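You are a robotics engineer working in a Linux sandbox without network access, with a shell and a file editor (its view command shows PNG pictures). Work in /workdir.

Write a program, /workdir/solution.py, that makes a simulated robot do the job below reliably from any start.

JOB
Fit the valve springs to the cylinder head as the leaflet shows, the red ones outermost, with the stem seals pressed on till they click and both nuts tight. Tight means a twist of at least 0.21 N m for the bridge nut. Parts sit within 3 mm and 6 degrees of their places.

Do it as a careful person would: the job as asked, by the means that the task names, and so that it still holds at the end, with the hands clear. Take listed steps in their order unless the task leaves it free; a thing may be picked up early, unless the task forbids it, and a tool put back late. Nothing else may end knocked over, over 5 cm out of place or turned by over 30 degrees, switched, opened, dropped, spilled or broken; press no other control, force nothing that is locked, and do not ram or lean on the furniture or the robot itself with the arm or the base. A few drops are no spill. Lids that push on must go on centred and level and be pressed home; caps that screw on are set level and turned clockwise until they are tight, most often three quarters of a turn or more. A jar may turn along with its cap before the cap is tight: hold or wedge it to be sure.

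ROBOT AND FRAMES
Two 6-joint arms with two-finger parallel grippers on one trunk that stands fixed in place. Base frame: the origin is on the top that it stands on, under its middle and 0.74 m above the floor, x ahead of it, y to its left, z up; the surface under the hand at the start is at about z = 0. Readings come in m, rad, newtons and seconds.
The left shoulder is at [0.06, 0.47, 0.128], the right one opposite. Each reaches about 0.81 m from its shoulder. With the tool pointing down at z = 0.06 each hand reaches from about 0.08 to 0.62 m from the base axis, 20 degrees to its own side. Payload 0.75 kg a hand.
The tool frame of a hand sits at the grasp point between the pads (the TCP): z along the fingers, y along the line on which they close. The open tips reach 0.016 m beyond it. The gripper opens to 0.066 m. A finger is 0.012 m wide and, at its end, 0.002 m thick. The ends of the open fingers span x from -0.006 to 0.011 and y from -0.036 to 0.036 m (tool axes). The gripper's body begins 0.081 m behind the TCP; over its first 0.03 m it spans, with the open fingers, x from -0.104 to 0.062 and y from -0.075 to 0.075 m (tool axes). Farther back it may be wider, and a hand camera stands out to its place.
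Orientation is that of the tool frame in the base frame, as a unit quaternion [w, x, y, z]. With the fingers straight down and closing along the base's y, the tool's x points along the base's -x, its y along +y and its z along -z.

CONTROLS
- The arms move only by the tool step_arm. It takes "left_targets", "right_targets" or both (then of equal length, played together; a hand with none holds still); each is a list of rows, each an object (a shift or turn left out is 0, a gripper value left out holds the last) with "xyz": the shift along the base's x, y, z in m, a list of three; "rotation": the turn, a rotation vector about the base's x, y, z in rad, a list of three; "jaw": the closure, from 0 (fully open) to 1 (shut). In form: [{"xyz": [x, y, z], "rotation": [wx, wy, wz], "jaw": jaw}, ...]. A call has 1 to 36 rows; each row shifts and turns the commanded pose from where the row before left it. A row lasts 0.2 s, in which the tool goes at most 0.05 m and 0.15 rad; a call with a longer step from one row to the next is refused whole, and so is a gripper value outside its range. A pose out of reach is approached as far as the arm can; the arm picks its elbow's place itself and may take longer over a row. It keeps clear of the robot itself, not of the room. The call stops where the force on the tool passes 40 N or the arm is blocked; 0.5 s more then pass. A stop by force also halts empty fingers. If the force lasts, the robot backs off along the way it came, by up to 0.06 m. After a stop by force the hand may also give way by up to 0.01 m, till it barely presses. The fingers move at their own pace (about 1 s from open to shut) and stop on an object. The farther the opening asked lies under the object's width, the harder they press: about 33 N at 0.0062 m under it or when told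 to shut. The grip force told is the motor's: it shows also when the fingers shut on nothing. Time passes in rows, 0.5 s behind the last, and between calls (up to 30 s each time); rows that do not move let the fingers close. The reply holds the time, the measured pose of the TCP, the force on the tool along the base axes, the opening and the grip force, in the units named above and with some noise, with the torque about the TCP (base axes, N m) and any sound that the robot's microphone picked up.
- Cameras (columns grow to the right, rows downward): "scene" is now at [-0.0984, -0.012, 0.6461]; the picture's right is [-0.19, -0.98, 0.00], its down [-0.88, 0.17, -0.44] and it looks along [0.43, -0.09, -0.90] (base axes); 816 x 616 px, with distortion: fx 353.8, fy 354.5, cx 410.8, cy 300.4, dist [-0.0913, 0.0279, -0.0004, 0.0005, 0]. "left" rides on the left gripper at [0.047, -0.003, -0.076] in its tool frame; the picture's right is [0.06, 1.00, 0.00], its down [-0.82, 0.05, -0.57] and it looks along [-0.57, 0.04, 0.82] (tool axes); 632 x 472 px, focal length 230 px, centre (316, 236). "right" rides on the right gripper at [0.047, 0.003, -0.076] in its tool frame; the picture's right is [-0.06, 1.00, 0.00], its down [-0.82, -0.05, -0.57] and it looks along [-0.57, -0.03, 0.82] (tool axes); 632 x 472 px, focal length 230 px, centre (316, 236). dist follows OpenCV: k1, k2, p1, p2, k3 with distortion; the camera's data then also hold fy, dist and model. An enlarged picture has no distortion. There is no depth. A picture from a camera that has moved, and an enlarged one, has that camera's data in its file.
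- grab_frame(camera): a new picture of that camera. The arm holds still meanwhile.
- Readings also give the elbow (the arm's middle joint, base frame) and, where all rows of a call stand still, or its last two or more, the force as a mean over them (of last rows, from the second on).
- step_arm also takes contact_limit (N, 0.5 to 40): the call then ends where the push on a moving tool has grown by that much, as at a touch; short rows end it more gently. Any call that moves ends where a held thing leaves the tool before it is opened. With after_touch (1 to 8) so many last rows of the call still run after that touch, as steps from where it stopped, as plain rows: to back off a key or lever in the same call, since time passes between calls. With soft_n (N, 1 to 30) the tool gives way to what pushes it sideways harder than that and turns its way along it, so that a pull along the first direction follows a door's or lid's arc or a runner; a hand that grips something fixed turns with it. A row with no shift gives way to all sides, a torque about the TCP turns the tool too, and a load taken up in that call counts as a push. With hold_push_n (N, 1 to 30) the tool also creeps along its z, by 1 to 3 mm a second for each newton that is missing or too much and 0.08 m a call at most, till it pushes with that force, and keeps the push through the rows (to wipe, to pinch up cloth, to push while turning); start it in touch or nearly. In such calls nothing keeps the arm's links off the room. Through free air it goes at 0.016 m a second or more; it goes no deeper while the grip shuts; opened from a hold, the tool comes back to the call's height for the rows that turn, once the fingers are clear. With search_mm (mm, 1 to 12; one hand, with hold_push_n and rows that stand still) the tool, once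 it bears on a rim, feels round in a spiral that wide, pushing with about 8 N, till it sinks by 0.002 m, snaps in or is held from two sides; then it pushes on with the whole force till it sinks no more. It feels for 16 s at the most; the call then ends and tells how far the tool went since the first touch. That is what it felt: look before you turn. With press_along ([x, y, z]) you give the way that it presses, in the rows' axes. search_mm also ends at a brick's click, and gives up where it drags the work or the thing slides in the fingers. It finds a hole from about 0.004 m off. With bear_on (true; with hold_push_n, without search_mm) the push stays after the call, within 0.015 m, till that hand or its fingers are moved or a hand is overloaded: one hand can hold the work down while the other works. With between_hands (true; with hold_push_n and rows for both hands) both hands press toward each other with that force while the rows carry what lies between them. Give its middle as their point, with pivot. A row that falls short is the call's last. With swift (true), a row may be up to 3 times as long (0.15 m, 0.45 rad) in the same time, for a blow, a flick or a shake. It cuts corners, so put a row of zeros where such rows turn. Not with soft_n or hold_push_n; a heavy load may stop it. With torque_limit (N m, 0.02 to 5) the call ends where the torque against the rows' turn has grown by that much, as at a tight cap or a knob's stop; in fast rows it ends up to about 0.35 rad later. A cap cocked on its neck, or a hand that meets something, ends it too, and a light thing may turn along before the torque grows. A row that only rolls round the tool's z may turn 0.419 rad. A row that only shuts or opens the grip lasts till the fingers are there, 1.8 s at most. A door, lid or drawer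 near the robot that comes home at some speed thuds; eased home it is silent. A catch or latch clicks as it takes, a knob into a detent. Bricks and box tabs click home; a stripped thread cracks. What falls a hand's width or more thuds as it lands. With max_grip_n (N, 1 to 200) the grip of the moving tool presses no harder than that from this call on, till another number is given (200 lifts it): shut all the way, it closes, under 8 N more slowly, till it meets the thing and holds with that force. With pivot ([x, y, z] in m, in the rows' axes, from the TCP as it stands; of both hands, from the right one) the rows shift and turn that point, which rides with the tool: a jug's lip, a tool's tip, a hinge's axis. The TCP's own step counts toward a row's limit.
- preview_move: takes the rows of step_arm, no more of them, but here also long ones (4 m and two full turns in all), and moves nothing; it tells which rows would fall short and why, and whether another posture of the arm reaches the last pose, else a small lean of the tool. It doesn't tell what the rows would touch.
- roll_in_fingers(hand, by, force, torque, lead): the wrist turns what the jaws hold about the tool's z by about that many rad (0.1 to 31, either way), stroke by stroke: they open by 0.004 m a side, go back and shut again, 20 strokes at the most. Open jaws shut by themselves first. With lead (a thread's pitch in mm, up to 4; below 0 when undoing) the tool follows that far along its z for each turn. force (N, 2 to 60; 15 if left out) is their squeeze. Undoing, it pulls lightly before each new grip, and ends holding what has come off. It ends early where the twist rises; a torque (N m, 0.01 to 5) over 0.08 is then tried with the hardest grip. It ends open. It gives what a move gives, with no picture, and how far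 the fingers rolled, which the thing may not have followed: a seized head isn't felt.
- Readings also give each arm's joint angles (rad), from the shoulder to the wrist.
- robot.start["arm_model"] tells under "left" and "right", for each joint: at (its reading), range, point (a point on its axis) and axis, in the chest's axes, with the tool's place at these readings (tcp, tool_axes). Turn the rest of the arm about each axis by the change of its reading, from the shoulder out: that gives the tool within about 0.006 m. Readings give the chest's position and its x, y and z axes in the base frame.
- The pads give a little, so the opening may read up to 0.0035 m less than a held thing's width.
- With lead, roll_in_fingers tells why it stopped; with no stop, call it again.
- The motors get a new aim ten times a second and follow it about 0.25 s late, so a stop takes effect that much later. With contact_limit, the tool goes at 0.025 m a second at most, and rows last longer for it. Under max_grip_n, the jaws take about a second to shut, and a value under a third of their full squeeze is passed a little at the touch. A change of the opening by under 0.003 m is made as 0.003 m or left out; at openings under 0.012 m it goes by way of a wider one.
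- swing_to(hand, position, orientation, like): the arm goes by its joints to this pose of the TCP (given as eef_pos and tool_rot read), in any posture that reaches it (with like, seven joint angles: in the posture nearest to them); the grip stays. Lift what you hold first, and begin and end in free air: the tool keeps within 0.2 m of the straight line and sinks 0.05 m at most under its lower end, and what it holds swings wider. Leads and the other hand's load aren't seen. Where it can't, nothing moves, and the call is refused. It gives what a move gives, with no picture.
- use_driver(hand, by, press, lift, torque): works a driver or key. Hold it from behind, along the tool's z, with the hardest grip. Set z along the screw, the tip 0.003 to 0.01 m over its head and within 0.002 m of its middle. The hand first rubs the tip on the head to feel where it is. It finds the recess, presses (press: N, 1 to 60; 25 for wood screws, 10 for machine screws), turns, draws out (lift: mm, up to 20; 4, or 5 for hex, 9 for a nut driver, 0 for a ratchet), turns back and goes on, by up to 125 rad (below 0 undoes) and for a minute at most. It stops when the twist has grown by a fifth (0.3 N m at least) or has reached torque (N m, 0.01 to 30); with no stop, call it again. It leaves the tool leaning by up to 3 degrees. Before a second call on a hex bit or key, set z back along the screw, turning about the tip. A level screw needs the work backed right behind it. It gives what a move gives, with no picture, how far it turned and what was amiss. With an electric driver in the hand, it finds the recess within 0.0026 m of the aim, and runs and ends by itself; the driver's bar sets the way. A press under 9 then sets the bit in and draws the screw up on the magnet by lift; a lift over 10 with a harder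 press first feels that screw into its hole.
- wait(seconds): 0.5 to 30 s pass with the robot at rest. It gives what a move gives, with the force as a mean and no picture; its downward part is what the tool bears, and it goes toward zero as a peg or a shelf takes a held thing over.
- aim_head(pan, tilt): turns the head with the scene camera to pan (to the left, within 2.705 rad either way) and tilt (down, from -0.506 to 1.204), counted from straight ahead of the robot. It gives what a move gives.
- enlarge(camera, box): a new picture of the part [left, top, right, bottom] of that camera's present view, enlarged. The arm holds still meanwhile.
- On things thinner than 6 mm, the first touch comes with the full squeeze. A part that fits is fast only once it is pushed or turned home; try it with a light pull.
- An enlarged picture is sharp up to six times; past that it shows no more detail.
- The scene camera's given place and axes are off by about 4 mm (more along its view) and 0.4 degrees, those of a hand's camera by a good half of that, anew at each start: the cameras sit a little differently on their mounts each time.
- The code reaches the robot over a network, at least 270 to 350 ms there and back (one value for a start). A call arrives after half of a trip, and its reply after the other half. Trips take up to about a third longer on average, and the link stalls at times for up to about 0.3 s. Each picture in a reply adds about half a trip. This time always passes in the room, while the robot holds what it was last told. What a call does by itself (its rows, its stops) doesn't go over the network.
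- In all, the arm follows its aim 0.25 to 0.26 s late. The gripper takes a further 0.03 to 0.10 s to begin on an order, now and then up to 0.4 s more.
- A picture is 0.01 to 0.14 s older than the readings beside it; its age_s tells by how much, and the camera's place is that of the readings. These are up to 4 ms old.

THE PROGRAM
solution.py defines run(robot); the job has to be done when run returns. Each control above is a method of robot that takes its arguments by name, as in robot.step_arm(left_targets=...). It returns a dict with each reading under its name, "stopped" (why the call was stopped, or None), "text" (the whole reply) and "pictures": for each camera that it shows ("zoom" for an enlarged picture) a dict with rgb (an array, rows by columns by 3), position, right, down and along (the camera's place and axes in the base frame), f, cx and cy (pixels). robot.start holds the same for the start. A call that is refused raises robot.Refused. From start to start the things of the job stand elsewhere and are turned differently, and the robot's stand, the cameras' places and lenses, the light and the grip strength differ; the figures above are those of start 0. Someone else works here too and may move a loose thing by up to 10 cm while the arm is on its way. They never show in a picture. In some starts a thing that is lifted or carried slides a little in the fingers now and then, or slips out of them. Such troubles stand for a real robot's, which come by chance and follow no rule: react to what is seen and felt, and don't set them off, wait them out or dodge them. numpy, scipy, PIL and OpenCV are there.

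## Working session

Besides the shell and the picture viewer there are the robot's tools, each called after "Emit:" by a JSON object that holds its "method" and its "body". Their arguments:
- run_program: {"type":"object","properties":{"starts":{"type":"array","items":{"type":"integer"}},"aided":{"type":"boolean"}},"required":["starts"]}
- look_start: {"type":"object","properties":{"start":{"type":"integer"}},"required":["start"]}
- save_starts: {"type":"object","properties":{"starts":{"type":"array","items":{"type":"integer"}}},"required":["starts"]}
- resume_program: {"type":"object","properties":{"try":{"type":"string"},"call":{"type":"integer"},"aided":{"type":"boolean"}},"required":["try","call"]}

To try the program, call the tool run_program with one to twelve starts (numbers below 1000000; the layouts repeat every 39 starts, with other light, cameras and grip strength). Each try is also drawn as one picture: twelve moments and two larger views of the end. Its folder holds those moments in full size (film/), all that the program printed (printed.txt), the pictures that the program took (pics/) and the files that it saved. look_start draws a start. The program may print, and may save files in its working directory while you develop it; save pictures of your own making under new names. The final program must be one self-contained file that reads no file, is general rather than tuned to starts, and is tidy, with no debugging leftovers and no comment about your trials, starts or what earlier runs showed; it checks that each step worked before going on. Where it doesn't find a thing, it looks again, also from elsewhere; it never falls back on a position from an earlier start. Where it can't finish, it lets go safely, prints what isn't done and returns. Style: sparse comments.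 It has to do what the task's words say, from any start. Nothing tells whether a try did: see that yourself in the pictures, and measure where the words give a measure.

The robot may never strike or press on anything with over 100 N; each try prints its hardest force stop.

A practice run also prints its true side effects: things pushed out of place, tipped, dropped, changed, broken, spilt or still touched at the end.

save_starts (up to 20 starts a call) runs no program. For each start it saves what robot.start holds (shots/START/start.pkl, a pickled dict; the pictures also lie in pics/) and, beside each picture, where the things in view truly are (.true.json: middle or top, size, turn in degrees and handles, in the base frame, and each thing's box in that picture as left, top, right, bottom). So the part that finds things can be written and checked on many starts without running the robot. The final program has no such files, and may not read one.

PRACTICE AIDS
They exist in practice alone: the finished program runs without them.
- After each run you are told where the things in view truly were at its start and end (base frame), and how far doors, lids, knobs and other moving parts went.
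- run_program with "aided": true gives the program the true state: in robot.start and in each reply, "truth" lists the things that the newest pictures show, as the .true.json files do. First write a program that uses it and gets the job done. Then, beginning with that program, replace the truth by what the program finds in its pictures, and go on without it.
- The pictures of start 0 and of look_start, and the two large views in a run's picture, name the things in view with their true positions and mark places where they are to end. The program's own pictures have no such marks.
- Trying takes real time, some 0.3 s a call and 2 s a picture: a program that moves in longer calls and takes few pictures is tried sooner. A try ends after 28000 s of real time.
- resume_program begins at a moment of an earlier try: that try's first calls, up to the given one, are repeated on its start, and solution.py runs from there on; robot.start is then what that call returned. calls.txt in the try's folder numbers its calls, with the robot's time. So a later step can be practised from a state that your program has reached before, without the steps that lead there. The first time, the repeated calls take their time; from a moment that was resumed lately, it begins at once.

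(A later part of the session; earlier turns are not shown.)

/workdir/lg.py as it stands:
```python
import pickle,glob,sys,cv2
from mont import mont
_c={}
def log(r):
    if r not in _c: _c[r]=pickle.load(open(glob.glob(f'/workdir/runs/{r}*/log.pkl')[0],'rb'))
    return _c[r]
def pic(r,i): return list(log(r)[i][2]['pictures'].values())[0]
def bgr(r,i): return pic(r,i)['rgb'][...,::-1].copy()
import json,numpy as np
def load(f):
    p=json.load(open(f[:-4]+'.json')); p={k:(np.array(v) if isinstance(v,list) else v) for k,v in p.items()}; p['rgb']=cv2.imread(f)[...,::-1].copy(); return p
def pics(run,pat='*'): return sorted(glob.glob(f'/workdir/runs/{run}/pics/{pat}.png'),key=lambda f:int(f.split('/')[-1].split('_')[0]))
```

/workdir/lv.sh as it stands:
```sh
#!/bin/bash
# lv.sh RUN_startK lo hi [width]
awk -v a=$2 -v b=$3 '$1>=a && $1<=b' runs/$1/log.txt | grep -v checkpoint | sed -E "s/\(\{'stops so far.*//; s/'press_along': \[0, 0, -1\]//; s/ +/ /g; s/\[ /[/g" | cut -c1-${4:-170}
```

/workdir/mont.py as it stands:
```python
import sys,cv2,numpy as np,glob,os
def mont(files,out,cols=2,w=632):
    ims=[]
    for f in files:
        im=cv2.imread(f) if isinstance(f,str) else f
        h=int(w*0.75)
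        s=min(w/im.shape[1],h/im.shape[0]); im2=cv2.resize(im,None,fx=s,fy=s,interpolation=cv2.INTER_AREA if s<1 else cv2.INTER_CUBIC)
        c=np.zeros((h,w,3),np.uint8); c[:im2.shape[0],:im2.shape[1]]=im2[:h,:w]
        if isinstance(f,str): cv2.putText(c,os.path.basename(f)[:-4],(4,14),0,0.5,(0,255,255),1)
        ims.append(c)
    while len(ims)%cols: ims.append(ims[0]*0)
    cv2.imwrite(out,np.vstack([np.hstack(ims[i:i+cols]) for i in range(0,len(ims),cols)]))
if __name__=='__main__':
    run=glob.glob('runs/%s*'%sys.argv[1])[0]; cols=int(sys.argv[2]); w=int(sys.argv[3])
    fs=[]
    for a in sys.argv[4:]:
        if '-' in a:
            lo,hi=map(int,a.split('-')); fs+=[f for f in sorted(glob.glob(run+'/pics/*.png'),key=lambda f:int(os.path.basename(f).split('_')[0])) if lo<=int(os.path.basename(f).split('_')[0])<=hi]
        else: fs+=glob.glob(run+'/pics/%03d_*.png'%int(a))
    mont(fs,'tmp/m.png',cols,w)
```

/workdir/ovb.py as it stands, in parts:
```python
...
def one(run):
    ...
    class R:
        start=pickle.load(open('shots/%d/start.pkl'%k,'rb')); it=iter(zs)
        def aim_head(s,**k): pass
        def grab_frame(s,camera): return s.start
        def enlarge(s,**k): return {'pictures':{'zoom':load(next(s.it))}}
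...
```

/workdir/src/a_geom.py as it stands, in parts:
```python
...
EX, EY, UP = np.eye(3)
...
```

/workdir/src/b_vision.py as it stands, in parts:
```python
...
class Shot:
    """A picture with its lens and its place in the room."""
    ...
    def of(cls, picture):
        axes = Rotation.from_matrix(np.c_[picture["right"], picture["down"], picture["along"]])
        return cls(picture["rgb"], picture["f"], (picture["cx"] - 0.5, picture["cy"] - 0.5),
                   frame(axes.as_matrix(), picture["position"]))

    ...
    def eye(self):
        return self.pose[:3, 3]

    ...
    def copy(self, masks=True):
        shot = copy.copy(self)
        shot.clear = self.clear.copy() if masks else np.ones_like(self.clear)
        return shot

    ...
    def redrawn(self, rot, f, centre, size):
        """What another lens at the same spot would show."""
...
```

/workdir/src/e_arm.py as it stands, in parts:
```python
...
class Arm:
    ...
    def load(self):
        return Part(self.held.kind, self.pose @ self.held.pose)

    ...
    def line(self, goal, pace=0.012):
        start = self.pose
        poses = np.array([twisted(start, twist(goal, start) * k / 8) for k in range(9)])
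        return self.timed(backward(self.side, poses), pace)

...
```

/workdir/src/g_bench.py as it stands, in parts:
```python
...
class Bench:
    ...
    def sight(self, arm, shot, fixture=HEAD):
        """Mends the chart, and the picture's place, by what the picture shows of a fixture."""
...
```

```bash
cd /workdir && for k in 13 16 21 29 30; do echo == $k; grep -B12 "not where it was" runs/023_start$k/log.txt | grep -E "sight|fitting|#####" | cut -c1-120; done; cat src/z_dev.py | head -100
```

```text
== 13
 626  1148   fitting cost 0.2 right lean 29
 628  1157   sight head 0.29 7 [-0.43  2.2  -3.26 -0.32 -0.45 -0.05]
 628  1157   sight head 0.29 32 [-0.43  2.2  -3.26 -0.32 -0.45 -0.05]
== 16
 491   900   fitting cost 1.1 right lean 53
 493   908   sight head 0.27 7 [-0.78  0.42  0.45  1.67  0.25  0.35]
 493   908   sight head 0.03 32 [-0.54 -1.87 -1.57  2.13 -0.57  0.38]
== 21
 535   921   fitting cost 0.2 right lean 23
 537   928   sight head 0.66 7 [-2.28  1.17  1.65 -2.19 -3.49 -1.13]
 537   928   sight head 0.66 32 [-2.28  1.17  1.65 -2.19 -3.49 -1.13]
== 29
 499   841   fitting cost 0.4 right lean 38
 501   848   sight head 0.01 7 [ 0.01 -1.38 -0.92 -0.11 -0.08  0.12]
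 501   848   sight head 0.01 32 [-0.53 -0.5  -0.61 -0.84  2.49  1.87]
== 30
 545   971   fitting cost 1.1 right lean 53
 547   978   sight head 0.29 7 [ 3.64  2.57  0.23 -1.31 -0.8   1.03]
 547   978   sight head 0.08 32 [-0.1  -3.2   2.52  0.41  2.37  4.71]
 565  1003   sight head 0.37 7 [-1.66  3.1  -0.05 -1.84  1.01 -2.81]
 568  1006   sight head 0.25 7 [ 15.91  13.04 -23.71   1.37  -0.34   0.27]
 568  1006   sight head 0.25 32 [ 15.56  12.91 -23.36   1.31  -0.25   0.18]
 584  1026 ##### advance nut 113 attempt 3
 584  1026   fitting cost 1.1 right lean 53
 586  1032   sight head 0.30 7 [-1.39  0.47  1.63 -1.35 -0.13 -0.19]
 586  1032   sight head 0.12 32 [-0.6   4.84  4.33 -1.31 -0.57 -0.73]
 602  1051 ##### advance nut 113 attempt 4
 602  1051   fitting cost 1.2 right lean 53
 604  1057   sight head 0.39 7 [ 4.38  1.89 -4.6   0.73 -2.04 -1.35]
 604  1057   sight head 0.39 32 [ 4.09  1.89 -4.54  0.74 -2.11 -1.45]


# ================================================================ development wrapper
import io, os, pickle, time, traceback
np.set_printoptions(precision=2, suppress=True, linewidth=200)
Part.__repr__ = lambda p: "%s %.2f [%.1f %.1f %.1f] t%.0f" % (p.kind.name, p.merit, *p.middle * 1e3, angle(p.pose[:3, 2], UP) / DEG)
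_LOG = open("log.txt", "w", buffering=1)
_D = {"n": 0, "clock": 0, "t0": time.time(), "calls": [], "truth": [], "k": 0}
_NAMED = {k: v for k, v in dict(HEAD=HEAD, LEAFLET=LEAFLET, B0=BOARDS[0], B1=BOARDS[1], SEAL=SEAL, RED=RED, BLUE=BLUE, RETAINER=RETAINER, NUT=NUT, BRIDGE=BRIDGE).items()}


def note(*a):
    print("%4d %5.0f" % (_D["n"], _D["clock"]), *a, file=_LOG)


def truth(name, near):
    c = [t for t in _D["truth"] if all(w in t["name"] for w in name.split()) and (name == "bridge") == (t["name"] == "spring bridge")]
    if c: t = min(c, key=lambda t: norm(t["centre"] - near)); note("  TRUTH", t["name"], t["centre"], "tilt", t["tilt"])


def draw(tag, shot, shape, pose, crop=None):
    os.makedirs("dr", exist_ok=True)
    _, px, _ = drawn(shot, shape, pose)
    im = np.ascontiguousarray(shot.rgb[..., ::-1]); ok = shot.sample(shot.clear, px)[0] > 0
    if crop:
        c = (px.max(0) + px.min(0)) / 2; h = max(np.ptp(px, axis=0) / [4 / 3, 1]) / 2 * 1.5; k = max(min(180 / h, 4), 0.5)
        M = np.array([[k, 0, 240 - k * c[0]], [0, k, 180 - k * c[1]]]); im = cv2.warpAffine(im, M, (480, 360), flags=cv2.INTER_CUBIC); px = px * k + M[:, 2]
    im = (255 * (im / 255.) ** 0.75).astype("u1")
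    for u, o in zip(px, ok):
        if abs(u).max() < 5000: cv2.circle(im, tuple((u * 16).round().astype(int).tolist()), 6, (255, 0, 255) if o else (128, 128, 128), -1, cv2.LINE_AA, 4)
    _D["k"] += 1
    cv2.imwrite("dr/%04d_%03d_%s.jpg" % (_D["n"], _D["k"] % 1000, tag), im, [cv2.IMWRITE_JPEG_QUALITY, 88])


class _Robot:
    def __init__(s, robot):
        s.r, s.start, s.Refused = robot, robot.start, robot.Refused

    def __getattr__(s, name):
        def call(**kw):
            _D["n"] += 1
            if _D["clock"] > 2700: raise RuntimeError("dev time cap")
            try:
                r = getattr(s.r, name)(**kw)
            except s.Refused as e:
                note("   REFUSED", name, e); raise
            _D["clock"] = r.get("clock", _D["clock"]); _D["last"] = r
            if "truth" in r: _D["truth"] = r["truth"]
            _D["calls"].append((_D["n"], name, kw, {k: v for k, v in r.items() if k != "pictures"}))
            if name in ("step_arm", "roll_in_fingers", "wait"):
                h = kw.get("hand") or ("left" if "left_targets" in kw else "right"); rows = kw.get(h + "_targets", [])
                opts = {k: v for k, v in kw.items() if "targets" not in k}
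                d = np.sum([x.get("xyz", (0, 0, 0)) for x in rows], 0) * 1e3
                head = r["text"].split("clock")[0].strip().replace("\n", " ")
                tail = {k: v for k, v in r.items() if not k.startswith(("left", "right", "chest", "head ")) and k not in ("text", "pictures", "truth", "stopped", "clock", "stops so far")} or ""
                note("      >", name[:4], h[0], len(rows), np.round(d, 1), *[x["jaw"] for x in rows[:1] if "jaw" in x], opts or "", "pos", np.array(r[h + "_eef_pos"]) * 1e3, "F", np.array(r[h + "_wrist_force"]), "w %.1f" % (r[h + "_grip_width"] * 1e3), r["stopped"] or "", head[:300], tail)
            return r
        return call


class _Pick(pickle.Pickler):
    def persistent_id(s, o):
        if isinstance(o, _Robot): return "robot"
        for k, v in _NAMED.items():
            if o is v: return k
        if isinstance(o, type) and o.__name__ in globals() and globals()[o.__name__] is o and o.__module__ == __name__: return "class:" + o.__name__


def checkpoint(job, name, **extra):
    with open("cp_%s.pkl" % name, "wb") as f: _Pick(f, 2).dump((job, _D["n"], extra))
    note("=== checkpoint", name, "call", _D["n"], "real %.0f" % (time.time() - _D["t0"]))


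def keep(tag, shot, *rest):
    os.makedirs("keep", exist_ok=True); _D["k"] += 1
    with open("keep/%04d_%03d_%s.pkl" % (_D["n"], _D["k"] % 1000, tag), "wb") as f:
        _Pick(f, 2).dump((int(shot.rgb.sum(dtype=np.int64)), shot.f, shot.centre, shot.pose, cv2.imencode(".png", shot.clear)[1], _D["truth"], rest))


def restore(path, robot):
    class U(pickle.Unpickler):
        def persistent_load(s, k): return robot if k == "robot" else globals()[k[6:]] if k.startswith("class:") else _NAMED[k]
    job, _D["n"], extra = U(open(path, "rb")).load()
    return job, extra


_final_run = globals().get("run")


def run(robot):
    try:
        (globals().get("experiment") or _final_run)(_Robot(robot))
    except Exception:
        note(traceback.format_exc()); print(traceback.format_exc()[-700:])
    finally:
        note("end real %.0f cpu %.0f" % (time.time() - _D["t0"], time.process_time()), "rss", __import__("resource").getrusage(0).ru_maxrss // 1024)
        pickle.dump(_D["calls"], open("calls.pkl", "wb"))
```

```bash
cd /workdir && ./py - <<'E'
import glob
from mont import mont
fs=[]
for k,c in ((13,628),(16,493),(21,537),(29,501),(30,547),(30,568)):
    fs+=sorted(glob.glob('runs/023_start%d/dr/%04d_*sight.jpg'%(k,c)))[:1]
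mont(fs,'tmp/m.png',3,560)
E
cat dv.py | head -60; cat replay.py | head -40
```

```text
# development helpers around the sources
import sys,glob,time; sys.path.insert(0,'/workdir')
from lg import *
for _f in sorted(glob.glob('/workdir/src/[a-y]_*.py')): exec(compile(open(_f).read(),_f,'exec'))
def note(*a): print(*a)
def draw(*a): pass
np.set_printoptions(precision=3,suppress=True,linewidth=170)
def qm(q): return Rotation.from_quat([q[1],q[2],q[3],q[0]]).as_matrix()
def toolpose(r,h): return frame(qm(r[h+'_tool_rot']),r[h+'_eef_pos'])
def show(shot,items,k=1,crop=None,gamma=1,im=None,dot=10):
    im=cv2.resize((255*(shot.rgb[...,::-1]/255.)**gamma).astype('u1'),None,fx=k,fy=k,interpolation=cv2.INTER_CUBIC); al=[]
    for j,(shape,pose) in enumerate(items):
        _,px,_=drawn(shot,shape,pose); ok=shot.sample(shot.clear,px)[0]>0; al.append(px)
        for u,o in zip((px+0.5)*k-0.5,ok):
            if abs(u).max()<5000: cv2.circle(im,tuple((u*16).round().astype(int).tolist()),dot,[(255,0,255),(0,255,255),(255,255,0)][j%3] if o else (128,128,128),-1,cv2.LINE_AA,4)
    if crop:
        px=np.vstack(al)*k; c=(px.max(0)+px.min(0))/2; h=max(np.ptp(px,axis=0)/[4/3,1])/2*crop
        im=cv2.getRectSubPix(im,(int(h*8/3),int(2*h)),tuple(map(float,c)))
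    return im
def bundle(make,g,free,obs,reaches,sig=None,prior=spread(0.02,0.3)):
    """obs: list of [shots-with-args, pose]; make(g,arg)->shape.  Parameters by numeric slopes at the matched points."""
    g0=dict(g); P0=[o[1] for o in obs]
    for reach in reaches:
        nf=len(free); N=nf+6*len(obs); H=np.zeros((N,N)); b=np.zeros(N); med=[]; cache={}
        def mk(k,arg):
            if (k,arg) not in cache: cache[k,arg]=make(g if k is None else {**g,k:g[k]+0.02},arg)
            return cache[k,arg]
        for i,(shots,pose) in enumerate(obs):
            for shot,arg in shots:
                pts,px,n=drawn(shot,mk(None,arg),pose); off,pl,_=trace(shot,px,n,reach); J=np.zeros((len(px),N))
                for j,k in enumerate(free):
                    p2,_,_=drawn(shot,mk(k,arg),pose); d=p2[np.argmin(norm(pts[:,None]-p2[None]),1)]-pts if len(p2)!=len(pts) else p2-pts
                    d[norm(d)>0.08*MM]=0; J[:,j]=((shot.pixels(pts+d)-px)*n).sum(1)/0.02
                for j in range(6):
                    J[:,nf+6*i+j]=((shot.pixels(carry(twisted(pose,np.eye(6)[j]*1e-5)@inv(pose),pts))-px)*n).sum(1)/1e-5
                s=max(0.4,reach/4); w=pl/(1+(off/s)**2)/s**2; H+=J.T@(J*w[:,None]); b+=J.T@(w*off); med+=list(abs(off[pl>0]))
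            sl=slice(nf+6*i,nf+6*i+6); H[sl,sl]+=prior; b[sl]+=prior@twist(P0[i],pose)
        for j,k in enumerate(free):
            s=(sig or {}).get(k,1.0); H[j,j]+=1/s**2; b[j]+=(g0[k]-g[k])/s**2
        x=np.linalg.solve(H,b); g={**g,**{k:g[k]+x[j] for j,k in enumerate(free)}}
        for i,o in enumerate(obs): o[1]=twisted(o[1],x[nf+6*i:nf+6*i+6])
    print('med %.2f'%np.median(med),{k:round(float(g[k]),2) for k in free})
    return g
def keep(*a): pass
def checkpoint(*a,**k): pass
NAMED=dict(HEAD=HEAD, LEAFLET=LEAFLET, B0=BOARDS[0], B1=BOARDS[1], SEAL=SEAL, RED=RED, BLUE=BLUE, RETAINER=RETAINER, NUT=NUT, BRIDGE=BRIDGE, robot=None)
Part.__repr__ = lambda p: "%s %.2f [%.1f %.1f %.1f] t%.0f" % (p.kind.name, p.merit, *p.middle * 1e3, angle(p.pose[:3, 2], UP) / DEG)
class U(pickle.Unpickler):
    def find_class(s,m,n): return Exception if n=='Refused' else super().find_class(m,n)
    def persistent_load(s,k): return globals()[k[6:]] if k.startswith('class:') else NAMED[k]
def unp(f): return U(open(f,'rb')).load()
import os
def index(run):
    f=run+'/index.pkl'
    if not os.path.exists(f): pickle.dump({int(cv2.imread(p).sum(dtype=np.int64)):p for p in glob.glob(run+'/pics/*.png')},open(f,'wb'))
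    return pickle.load(open(f,'rb'))
def kept(f):
    key,ff,c,pose,clear,truth,rest=unp(f); shot=Shot(cv2.imread(index(f.split('/keep/')[0])[key])[...,::-1].copy(),ff,c,pose); shot.clear=cv2.imdecode(clear,0)
    return (shot,truth)+tuple(rest)
# replay.py RUNGLOB [all] : re-runs the kept rechecks and compares with the truth
from dv import *
def nearest(truth,kind,p):
    c=[x for x in truth if all(w in x['name'] for w in kind.name.split())]
    return min(c,key=lambda x:norm(x['centre']-p)) if c else None
def one(f):
    shot,truth,part,poses,span,solids=kept(f); b=Bench.__new__(Bench); b.solids=lambda but=None:solids
    old=part.pose; t=time.time(); got=[]
    globals()['note']=lambda *a:None
    import dv; dv.note=lambda *a:None; dv.draw=lambda tag,sh,shape,pose,c:got.append((sh,pose))
    b.recheck(shot,part,poses,span,-1); dt=time.time()-t
    tt=nearest(truth,part.kind,part.middle); tilt=angle(part.pose[:3,2],UP)/DEG
    if tt is None: return f,part,None,0,dt,got[-1],shot.f,None
    d=abs(tilt-tt['tilt']); d=min(d,abs(180-tilt-tt['tilt'])) if part.kind.either_way else d
    return f,part,(part.middle-tt['centre'])*1e3,d,dt,got[-1],shot.f,tt['tilt']
if __name__=='__main__':
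    import multiprocessing as mp
    fs=sorted(glob.glob('runs/%s*/keep/*recheck.pkl'%sys.argv[1])); mode=sys.argv[2] if len(sys.argv)>2 else 'zoom'
    for r in set(f.split('/keep/')[0] for f in fs): index(r)
    fs=[f for f in fs if mode=='all' or (unp(f)[1]>260)==(mode=='zoom')]
    if len(sys.argv)>3: fs=[f for f in fs if sys.argv[3] in unp(f)[6][0].kind.name]
    def job(f):
        f,part,e,d,dt,(sh,pose),ff,tt=one(f); bad=e is None or d>4 or abs(e[2])>2.5 or norm(e)>16
        im=show(sh.facing(pose[:3,3],part.kind.size/110,part.kind.size*1.4),[(part.kind.detail,pose)],1.3,dot=12,gamma=0.75) if bad or part.merit<SURE else None
        return f,repr(part),part.kind.name,part.merit,e,d,dt,ff,tt,bad,im
    with mp.Pool(2) as P: R=P.map(job,fs,4)
    ims=[]; by={}
    for f,s,name,merit,e,d,dt,ff,tt,bad,im in R:
        if im is not None:
            print(len(ims),f[5:-12].replace('_start','/').replace('/keep',''),s,'true t',tt,'err',None if e is None else e.round(1),'f%.0f'%ff,'BAD' if bad else ''); cv2.putText(im,str(len(ims)),(4,16),0,0.6,(0,255,255),2); ims.append(im)
        if not bad: by.setdefault(name,[]).append((merit,*e,d,dt))
    for k,v in by.items(): v=np.array(v); print(k,len(v),'merit min %.2f med %.2f'%(v[:,0].min(),np.median(v[:,0])),'err',v[:,1:4].mean(0).round(1),v[:,1:4].std(0).round(1),'tilt %.1f max %.1f'%(v[:,4].mean(),v[:,4].max()),'%.1fs'%v[:,5].mean())
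    if ims: mont(ims[:24],'tmp/m.png',6,300)
```

View /workdir/tmp/m.png

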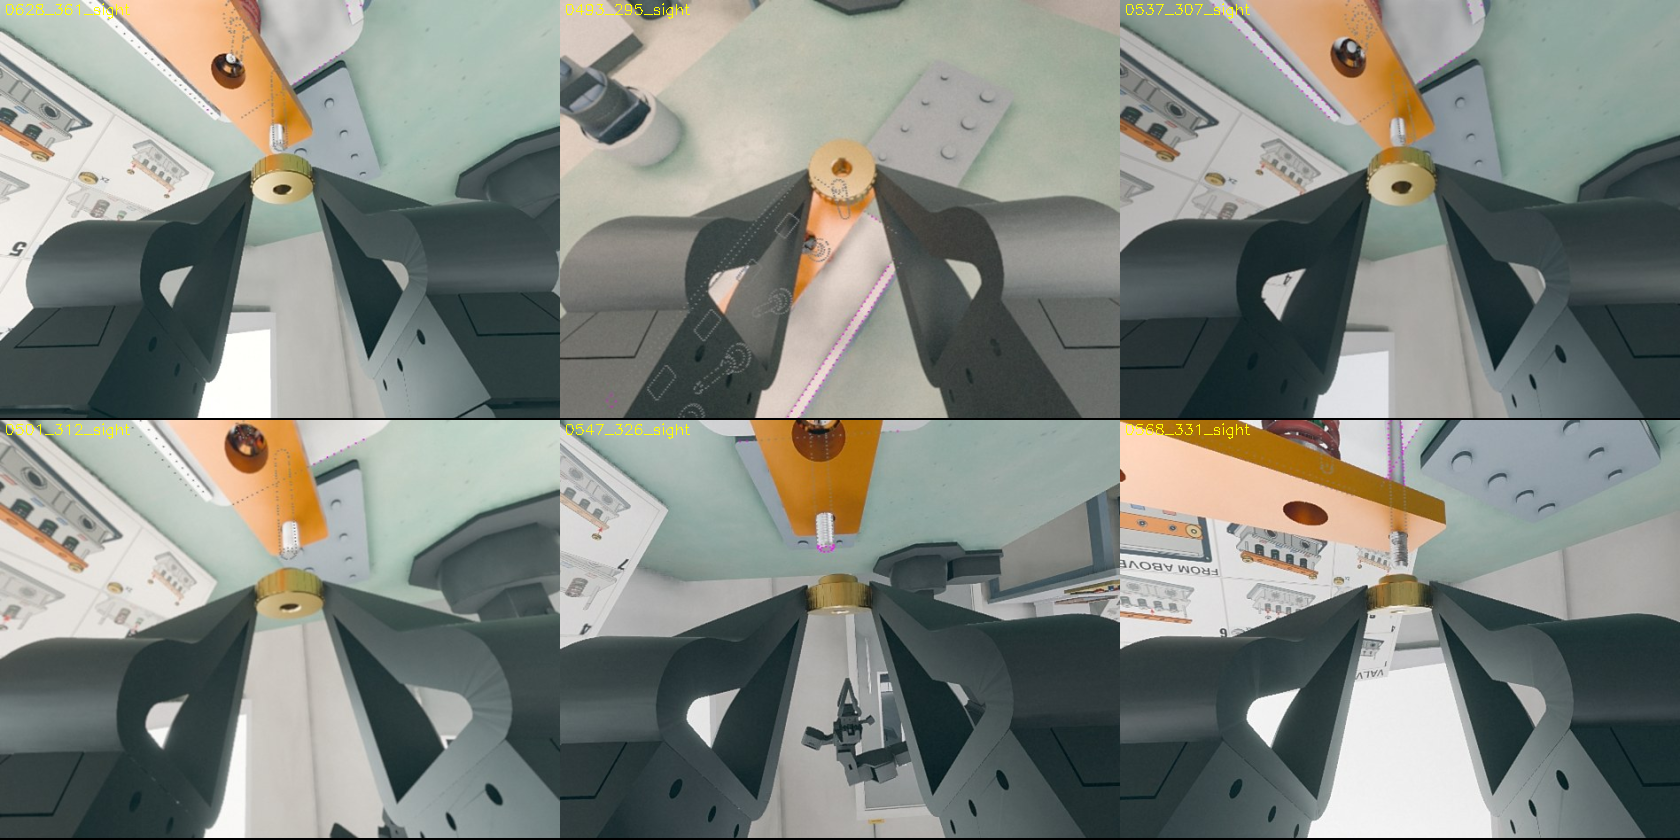

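```bash
cd /workdir && ./lv.sh 023_start29 636 690 150 | grep -v "> step" | head -60; ls runs/023_start29/pics | sed -n '1,12p;400,404p'; ls runs/023_start29/cp_* | tail -12
```

```text
 638 1173 TRUTH bridge nut [0.275, -0.063, 0.14] tilt 0
 638 1173 recheck nut 0.33 [277.3 -59.8 140.2] t0 moved [1.56 1.71 -0.06]
 638 1173 over seat [1.56 1.71 5.66] tilt 0.4
 638 1173 over seat [1.56 1.71 5.66] tilt 0.4
 643 1187 stroke 0.22 None q6 2.50 [0.0, 0.16, 0.08] None nut in tool [-1.53 2.49 12.33]
 646 1196 TRUTH bridge nut [0.275, -0.063, 0.139] tilt 0
 646 1196 recheck nut 0.31 [277.4 -59.9 139.4] t1 moved [1.7 1.58 0.29]
 646 1196 over seat [1.7 1.58 4.94] tilt 0.6
 646 1196 over seat [1.7 1.58 4.94] tilt 0.6
 651 1210 stroke 0.22 None q6 2.50 [0.02, 0.06, 0.07] None nut in tool [-3.12 2.65 12.55]
 654 1220 TRUTH bridge nut [0.275, -0.063, 0.138] tilt 0
 654 1220 recheck nut 0.31 [277.6 -59.4 138.4] t0 moved [1.87 2.07 -0.05]
 654 1220 over seat [1.87 2.07 3.87] tilt 0.4
 654 1220 TROUBLE a nut does not sit right
 657 1225 ##### run_down -113 -0.003 attempt 1
 657 1225 ##### advance nut -113 attempt 0
 660 1233 sight head 0.66 7 [-0.14 -0. 1.26 -0.32 -0.44 0.05]
 661 1233 recheck nut 0.11 [276.6 -54.0 136.8] t56 moved [-1.02 5.48 -1.54]
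 663 1238 sight head 0.65 7 [-1.72 -1.3 1.77 -1.64 1.9 -0.09]
 664 1238 recheck nut 0.24 [275.2 -60.3 137.3] t1 moved [-1.38 -6.31 0.5 ]
 664 1238 over seat [-0.54 1.2 2.84] tilt 0.7
 668 1251 sight head 0.54 7 [2.62 -1.54 -2.6 0.02 3.97 0.03]
 668 1251 sight head 0.27 32 [2.63 -6.99 -2.77 -0.03 4.17 0.06]
 669 1251 TRUTH bridge nut [0.275, -0.063, 0.138] tilt 0
 669 1251 recheck nut 0.31 [277.9 -59.3 137.2] t1 moved [2.18 2.22 -1.35]
 669 1251 over seat [2.18 2.22 2.65] tilt 0.5
 669 1251 TROUBLE a nut does not sit right
 672 1257 ##### run_down -113 -0.003 attempt 2
 672 1257 ##### advance nut -113 attempt 0
 675 1265 sight head 0.65 7 [0.82 -0.18 0.09 -0.38 -0.34 -0.06]
 676 1265 recheck nut 0.08 [282.6 -61.1 95.9] t64 moved [4.71 -1.85 -41.2 ]
 678 1270 sight head 0.65 7 [-0.35 0.62 -2.29 -0.31 1.18 1.06]
 679 1270 recheck nut 0.05 [254.5 -50.9 105.1] t142 moved [-28.15 10.16 9.17]
 681 1275 sight head 0.51 7 [-3.85 -1.31 4.37 1.53 1.47 1.17]
 682 1275 recheck nut 0.04 [282.9 -48.2 103.5] t142 moved [0.32 12.94 7.57]
000_left.json
000_left.png
000_right.json
000_right.png
000_scene.json
000_scene.png
003_scene.json
003_scene.png
004_zoom.json
004_zoom.png
005_zoom.json
005_zoom.png
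517_right.png
518_zoom.json
518_zoom.png
522_right.json
522_right.png
runs/023_start29/cp_hover_sea-75.pkl
runs/023_start29/cp_hover_sea25.pkl
runs/023_start29/cp_hover_sea75.pkl
runs/023_start29/cp_pre_-25_0.pkl
runs/023_start29/cp_pre_-75_0.pkl
runs/023_start29/cp_pre_25_0.pkl
runs/023_start29/cp_pre_75_0.pkl
runs/023_start29/cp_pre__0.pkl
runs/023_start29/cp_run_-113-0.0_0.pkl
runs/023_start29/cp_run_-113-0.0_1.pkl
runs/023_start29/cp_run_-113-0.0_2.pkl
runs/023_start29/cp_run_1130.00_0.pkl
```

```bash
cd /workdir && ./lv.sh 023_start17 405 455 210
```

```text
 405 734 > step r 6 [0. 0. 0.] {'hold_push_n': 3.0, } pos [227.5 -24.1 126. ] F [-0.3 0. 4.2] w 25.7 
 406 734 sight head 0.64 7 [-0.08 0. 0.17 -0.2 0. -0. ]
 407 734 recheck retainer 0.36 [226.1 -25.4 112.6] t0 moved [-0.02 -0.02 0.02]
 407 734 held [1.83 -0.04 13.77] [0.11 0. -0.99] width 25.7
 407 734 over seat [0.37 -0.4 0.58] tilt 0.5
 408 737 > step r 1 [0. 0. 0.] 0.42878787878787883 pos [228.1 -24.9 126. ] F [-0.7 -3. 1.2] w 38.0 
 409 739 > step r 8 [0.9 0.1 50.4] pos [227.9 -25.4 163.2] F [0.1 -0.7 -2.7] w 38.0 
 410 739 sight head 0.62 7 [0.01 0.16 0.08 0.08 0.09 0.05]
 411 739 TRUTH spring retainer [0.226, -0.025, 0.112] tilt 0
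 411 739 recheck retainer 0.46 [226.1 -25.4 112.3] t1 moved [0.37 -0.39 0.32]
 411 739 over seat [0.37 -0.39 0.32] tilt 0.7
 411 739 ##### advance retainer -25 attempt 0
 412 742 > step r 1 [0. 0. 0.] 0.24242424242424243 pos [228. -24.9 164. ] F [1.1 3.4 -0.1] w 49.8 
 413 745 > step r 13 [125.4 -255.6 -109.4] pos [353.3 -279.2 64.6] F [3.4 2.6 -0.3] w 49.8 
 414 745 sight retainer board 0.55 13 [-0.51 1.23 -0.01 0.25 0.24 -0.08]
 415 745 recheck retainer 0.45 [376.9 -258.3 6.8] t0 moved [0.35 -0.06 1.54]
 415 745 over seat [151.02 -183.37 -105.2 ] tilt 0.5
 415 745 grip retainer tilt 0 lean 0 [3.5 0. 14.3] cost 0.0 [0. 3. 4.3 inf inf inf]
 416 748 > step r 1 [0. 0. 0.] 0.4121212121212121 pos [352.8 -279.8 64.5] F [3.9 3.3 0.4] w 38.9 
 417 750 > step r 7 [26.2 27. -32.3] pos [379. -255.3 36.4] F [-0.3 -0.1 1.2] w 38.9 
 418 750 recheck retainer 0.40 [377.4 -258.4 6.2] t1 moved [0.52 -0.03 -0.6 ]
 419 752 > step r 2 [-4.8 -6.8 -6.7] pos [374.9 -259.3 31.3] F [-0.1 -0.5 0.2] w 38.9 
 420 754 > step r 2 [5.5 5.1 5.1] pos [377.2 -258. 32.8] F [-3.8 -2.2 0. ] w 38.9 
 421 755 > step r 3 [-3.1 -2.8 -16.2] {'contact_limit': 18} pos [378.4 -257.6 20.5] F [1.1 1. 0.9] w 38.9 
 421 755 miss [-0.48 0.14 -0.01 -4.65 6.33 1.24]
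 422 757 > step r 1 [0. 0. 0.] 1.0 pos [378.8 -258. 20.2] F [0.8 0.9 2.9] w 25.7 
 422 757 closed 25.7 force [0.8 0.9 2.9]
 423 759 > step r 7 [5.8 2.1 40.9] pos [379. -258.3 49.1] F [-0.4 0.7 -2.7] w 25.7 
 424 759 recheck retainer 0.44 [379.0 -259.5 35.3] t0 moved [0.51 -0.24 0.18]
 424 759 held [3.07 0.02 14.17] [-0.01 -0. -1. ] width 25.7
 424 759 fitting cost 0.0 right lean 1
 425 763 > step r 13 [-157. 183.2 94.9] pos [228.9 -72.7 154.3] F [0.6 0.2 1.3] w 25.7 
 426 763 sight head 0.70 7 [0.34 -0.29 -0.23 -0.06 -0.12 -0.05]
 427 763 recheck retainer 0.47 [228.2 -73.3 139.1] t0 moved [-0.23 -0.15 -0.89]
 427 763 held [3.04 0. 14.22] [-0.01 -0. -1. ] width 25.7
 428 766 > step r 3 [-3.5 -4.4 -20. ] pos [226.7 -77.9 136. ] F [0.5 0.9 1.8] w 25.7 
 429 767 > step r 2 [1.8 4.6 6.1] pos [226.7 -77.4 135.8] F [-1.9 -4.3 -1.7] w 25.7 
 430 768 > step r 2 [0.7 1.3 2.9] pos [227.4 -75.6 139.4] F [-2. -4.9 -1. ] w 25.7 
 431 768 sight head 0.65 7 [0.07 0.06 0.04 0.06 -0.11 -0.04]
 432 768 recheck retainer 0.42 [226.6 -75.9 125.3] t0 moved [-0.01 0.08 0.03]
 432 768 held [3.08 0. 14.2 ] [-0.01 0. -1. ] width 25.7
 433 770 > step r 2 [-0. -3.1 0.3] pos [227.1 -74. 136.3] F [1. 4. 0.3] w 25.7 
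 434 772 > step r 2 [2.4 1.7 6.2] pos [227.4 -74.6 137.5] F [-0.2 1.5 -2. ] w 25.7 
 435 774 > step r 6 [-1.8 -2.3 -21.8] pos [227.4 -74. 128.8] F [0.7 0.5 2.3] w 25.7 
 436 776 > step r 6 [0. 0. 0.] {'hold_push_n': 3.0, } pos [227.5 -74.3 126.4] F [0.4 0.1 5.9] w 25.7 
 437 776 sight head 0.63 7 [0.32 -0.32 -0.04 0.01 -0.11 -0.03]
 438 776 recheck retainer 0.40 [226.7 -74.9 112.3] t0 moved [0. -0.12 -0.01]
 438 776 held [3.1 -0.01 14.2 ] [-0.03 -0. -1. ] width 25.7
 438 776 over seat [0.84 0.04 0.33] tilt 0.5
 439 779 > step r 1 [0. 0. 0.] 0.42878787878787883 pos [227.5 -74.6 126.5] F [0. 1.1 0.5] w 38.0 
 440 781 > step r 8 [0.8 1.4 48. ] pos [226.4 -74.9 159.6] F [-0.1 0.5 -2.7] w 38.0 
 441 781 sight head 0.60 7 [-0.29 -0.01 0.02 0.02 0.01 -0.03]
 442 781 TRUTH spring retainer [0.226, -0.075, 0.112] tilt 0
 442 781 recheck retainer 0.42 [226.1 -75.5 112.4] t1 moved [0.23 -0.54 0.39]
 442 781 over seat [0.23 -0.54 0.39] tilt 0.6
 442 781 ##### advance retainer -75 attempt 0
 443 784 > step r 1 [0. 0. 0.] 0.24242424242424243 pos [227. -74.9 162.5] F [0.1 -1. -1.8] w 49.8 
 444 788 > step r 28 [289.8 -565.2 -104.4] pos [510.1 -347.9 160.6] F [-4.5 -1.9 -0.9] w 49.8 stopped in row 18 (right hand): the force on the tool passed its limit at 40 N (the readings are from after the stop
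 444 788 TROUBLE the right arm was stopped: stopped in row 18 (right hand): the force on the tool passed its limit at 40 N (the readings are from after the stop); the commanded pose is now the measured one
 445 790 > step l 1 [0. 0. 0.] 0.3893939393939394 pos [245.6 466.8 299.9] F [-0.4 -0.2 -0.7] w 40.3 
 446 791 > step r 1 [0. 0. 0.] 0.18484848484848493 pos [510.6 -347.6 161. ] F [-1.5 -0.8 0. ] w 53.8 
 447 793 > step r 5 [0.1 0.2 37.7] pos [510.1 -345.4 189.5] F [-3.3 0. -3.9] w 53.8 
 447 793 ##### advance retainer -75 attempt 1
 448 794 > step r 1 [0. 0. 0.] 0.24242424242424243 pos [510.6 -345.8 191.2] F [-3.9 -0.5 -4.1] w 49.8 
 449 796 > step r 13 [2.9 -290.3 -140.9] pos [513.9 -347.6 185.5] F [-2.8 -0.5 -1.9] w 49.8 stopped in row 6 (right hand): the force on the tool passed its limit at 55 N (the readings are from after the stop); 
 449 796 TROUBLE the right arm was stopped: stopped in row 6 (right hand): the force on the tool passed its limit at 55 N (the readings are from after the stop); the commanded pose is now the measured one
 450 798 > step l 1 [0. 0. 0.] 0.32878787878787874 pos [245.9 466.8 299.9] F [-1.6 1. -1.5] w 44.2 
 451 800 > step r 1 [0. 0. 0.] 0.18484848484848493 pos [512.7 -347.6 185.9] F [-2.3 -0.1 -1.4] w 53.8 
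 452 802 > step r 5 [0. 0.3 27.7] pos [513. -347. 215.6] F [-7.7 -2.8 -2.5] w 53.8 
 452 802 ##### advance retainer -75 attempt 2
 453 802 > step r 1 [0. 0. 0.] 0.24242424242424243 pos [512.9 -346.6 215.9] F [-7.8 -1.2 -2.8] w 49.8 
 454 805 > step r 14 [-0.8 -290.8 -157. ] pos [518.8 -347.1 208.8] F [-4.4 -1.3 -1.9] w 49.8 stopped in row 7 (right hand): the force on the tool passed its limit at 58 N (the readings are from after the stop);
 454 805 TROUBLE the right arm was stopped: stopped in row 7 (right hand): the force on the tool passed its limit at 58 N (the readings are from after the stop); the commanded pose is now the measured one
 455 806 > step l 1 [0. 0. 0.] 0.26969696969696966 pos [245.9 466.9 299.9] F [0.2 -0.2 0.3] w 48.2 
```

```bash
cd /workdir && grep -E "found|overview" runs/023_start17/log.txt | head -30 | cut -c1-110; ls runs/023_start17/ | grep -v cp_; ls runs/023_start17/film
```

```text
  16     6 overview head 0.72 [ 0.22 -0.05] 0.0
  16     6 overview spring board 0.67 [0.24 0.24] -0.0
  16     6 overview retainer board 0.61 [ 0.26 -0.36] -0.0
  16     6 overview leaflet 0.76 [ 0.42 -0.01] 0.2
  41    64   found bridge 0.49 [367.0 -399.0 17.5] t5
  41    64   found red spring 0.32 [141.7 295.4 13.1] t90
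  41    64   found red spring 0.31 [157.2 162.8 12.4] t90
  41    64   found blue spring 0.25 [271.9 242.2 34.3] t178
  41    64   found blue spring 0.21 [168.7 380.0 12.3] t90
  41    64   found seal 0.32 [228.9 206.4 20.8] t2
  41    64   found seal 0.30 [230.1 261.4 20.7] t2
  41    64   found seal 0.23 [230.8 139.4 21.0] t2
  41    64   found seal 0.21 [332.5 192.7 7.7] t90
  41    64   found nut 0.33 [380.6 -459.2 7.4] t1
  41    64   found nut 0.17 [213.6 -450.2 21.4] t1
  41    64   found retainer 0.43 [247.6 -284.1 19.4] t2
  41    64   found retainer 0.43 [168.8 -305.9 5.3] t2
  41    64   found retainer 0.41 [376.5 -258.3 5.3] t1
  41    64   found retainer 0.09 [545.2 -645.6 2.4] t45
calls.pkl
calls.txt
dr
film
film.png
keep
log.txt
pics
printed.txt
solution.py
00_0s.png
01_21s.png
02_64s.png
03_114s.png
04_149s.png
05_218s.png
06_273s.png
07_380s.png
08_472s.png
09_584s.png
10_806s.png
11_856s.png
```

View /workdir/runs/023_start17/film/10_806s.png

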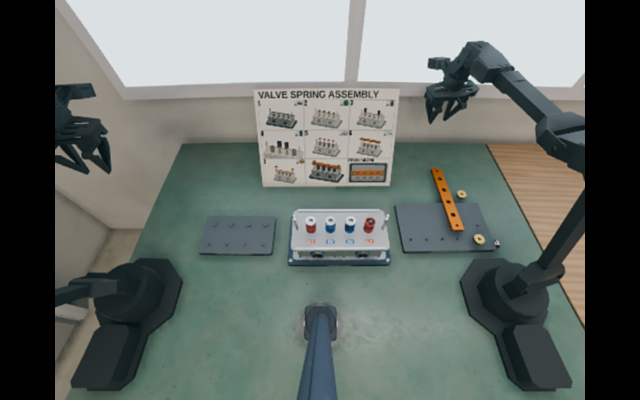

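View /workdir/runs/023_start17/pics/003_scene.png

```text
The path /workdir/runs/023_start17/pics/003_scene.png does not exist. Please provide a valid path.
```

```bash
cd /workdir && ls shots | wc -l && ./py - <<'E'
from dv import *
import json
ims=[]
S=sorted(int(s) for s in os.listdir('shots') if s.isdigit())
rows=[]
for s in S:
    if s>=39: continue
    t=json.load(open(glob.glob('shots/%d/pics/*scene.true.json'%s)[0]))
    things=t if isinstance(t,list) else t.get('things',t)
    if s==0: print(things if not isinstance(things,list) else things[:2])
    h=[x for x in things if 'head' in x['name']][0]
    rows.append((s,h))
for s,h in rows: print(s,{k:v for k,v in h.items() if k in('centre','middle','top','turn','yaw')},end='; ')
E
```

```text
40
[{'name': 'red valve spring', 'centre': [0.353, 0.301, 0.034], 'size': [0.026, 0.026, 0.04], 'yaw': 160.0, 'tilt': 0, 'foot_top_z': [0.014, 0.054], 'box': [210, 256, 231, 276]}, {'name': 'spring retainer', 'centre': [0.306, -0.347, 0.019], 'size': [0.027, 0.027, 0.01], 'yaw': -149.0, 'tilt': 0, 'foot_top_z': [0.014, 0.024], 'box': [521, 234, 534, 246]}]Traceback (most recent call last):
  File "<stdin>", line 11, in <module>
IndexError: list index out of range
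```

```bash
cd /workdir && ./py - <<'E'
from dv import *
import json
from mont import mont
t=json.load(open(glob.glob('shots/0/pics/*scene.true.json')[0])); print(sorted(set(x['name'] for x in t)))
ims=[]
for s in range(39):
    st=pickle.load(open('shots/%d/start.pkl'%s,'rb')); p=st['pictures']['scene']
    rgb=p['rgb']
    if 'dist' in p:
        K=np.array([[p['f'],0,p['cx']],[0,p.get('fy',p['f']),p['cy']],[0,0,1]]); rgb=cv2.undistort(rgb,K,np.array(p['dist']),None,np.array([[p['f'],0,p['cx']],[0,p['f'],p['cy']],[0,0,1]]))
    sh=Shot.of({**p,'rgb':rgb}); eye=sh.eye; ps=0.005
    v=sh.redrawn(np.c_[-EY,-EX,-UP],eye[2]/ps,((0.9-eye[1])/ps,(0.95-eye[0])/ps),(360,230))
    im=(255*(v.rgb[...,::-1]/255.)**0.7).astype('u1').copy()
    for x in (0,0.5,0.6,0.7): cv2.line(im,(0,int((0.95-x)/ps)),(12,int((0.95-x)/ps)),(0,0,255),1)
    for y in (-0.6,0,0.6): cv2.line(im,(int((0.9-y)/ps),0),(int((0.9-y)/ps),10),(0,0,255),1)
    cv2.putText(im,str(s),(20,16),0,0.6,(0,255,255),2); ims.append(im)
mont(ims[:20],'tmp/m.png',5,360)
E
```

```text
Traceback (most recent call last):
  File "<stdin>", line 4, in <module>
  File "<stdin>", line 4, in <genexpr>
TypeError: string indices must be integers, not 'str'
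```

View /workdir/tmp/m.png

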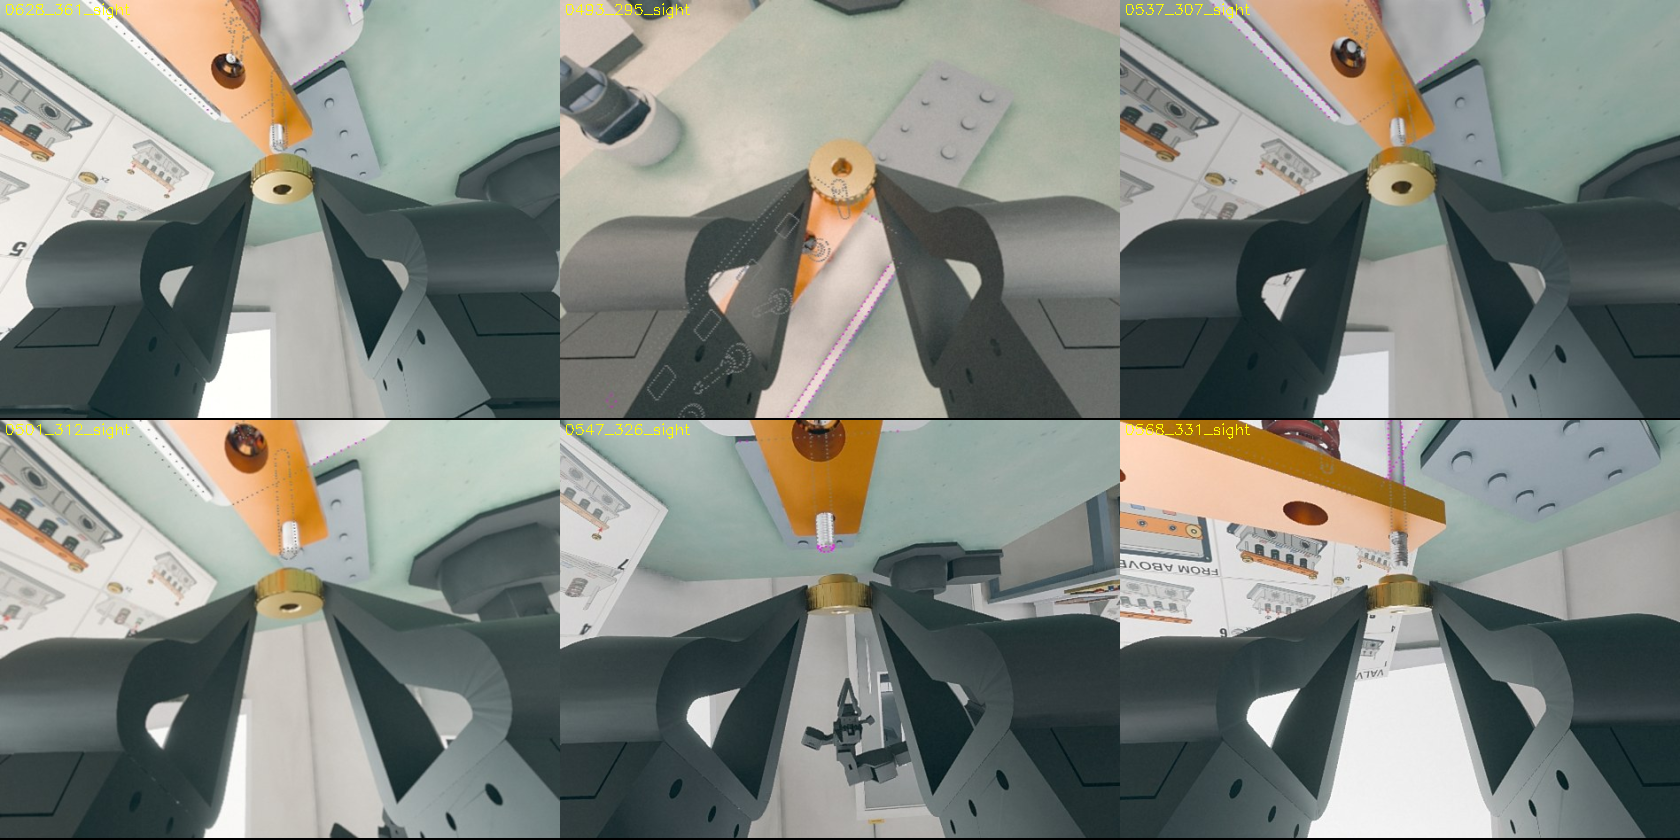

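```bash
cd /workdir && ./py - <<'E'
from dv import *
import json
from mont import mont
ims=[]
for s in range(39):
    st=pickle.load(open('shots/%d/start.pkl'%s,'rb')); p=st['pictures']['scene']
    rgb=p['rgb']
    if 'dist' in p:
        K=np.array([[p['f'],0,p['cx']],[0,p.get('fy',p['f']),p['cy']],[0,0,1]]); rgb=cv2.undistort(rgb,K,np.array(p['dist']),None,np.array([[p['f'],0,p['cx']],[0,p['f'],p['cy']],[0,0,1]]))
    sh=Shot.of({**p,'rgb':rgb}); eye=sh.eye; ps=0.005
    v=sh.redrawn(np.c_[-EY,-EX,-UP],eye[2]/ps,((0.9-eye[1])/ps,(0.95-eye[0])/ps),(360,230))
    im=(255*(v.rgb[...,::-1]/255.)**0.7).astype('u1').copy()
    for x in (0,0.5,0.6,0.7): cv2.line(im,(0,int((0.95-x)/ps)),(360,int((0.95-x)/ps)),(0,0,255),1) if x==0.6 else cv2.line(im,(0,int((0.95-x)/ps)),(12,int((0.95-x)/ps)),(0,0,255),1)
    for y in (-0.6,0,0.6): cv2.line(im,(int((0.9-y)/ps),0),(int((0.9-y)/ps),10),(0,0,255),1)
    cv2.putText(im,str(s),(20,16),0,0.6,(0,255,255),2); ims.append(im)
mont(ims[:25],'tmp/m.png',5,360)
E
```

```text
(no output)
```

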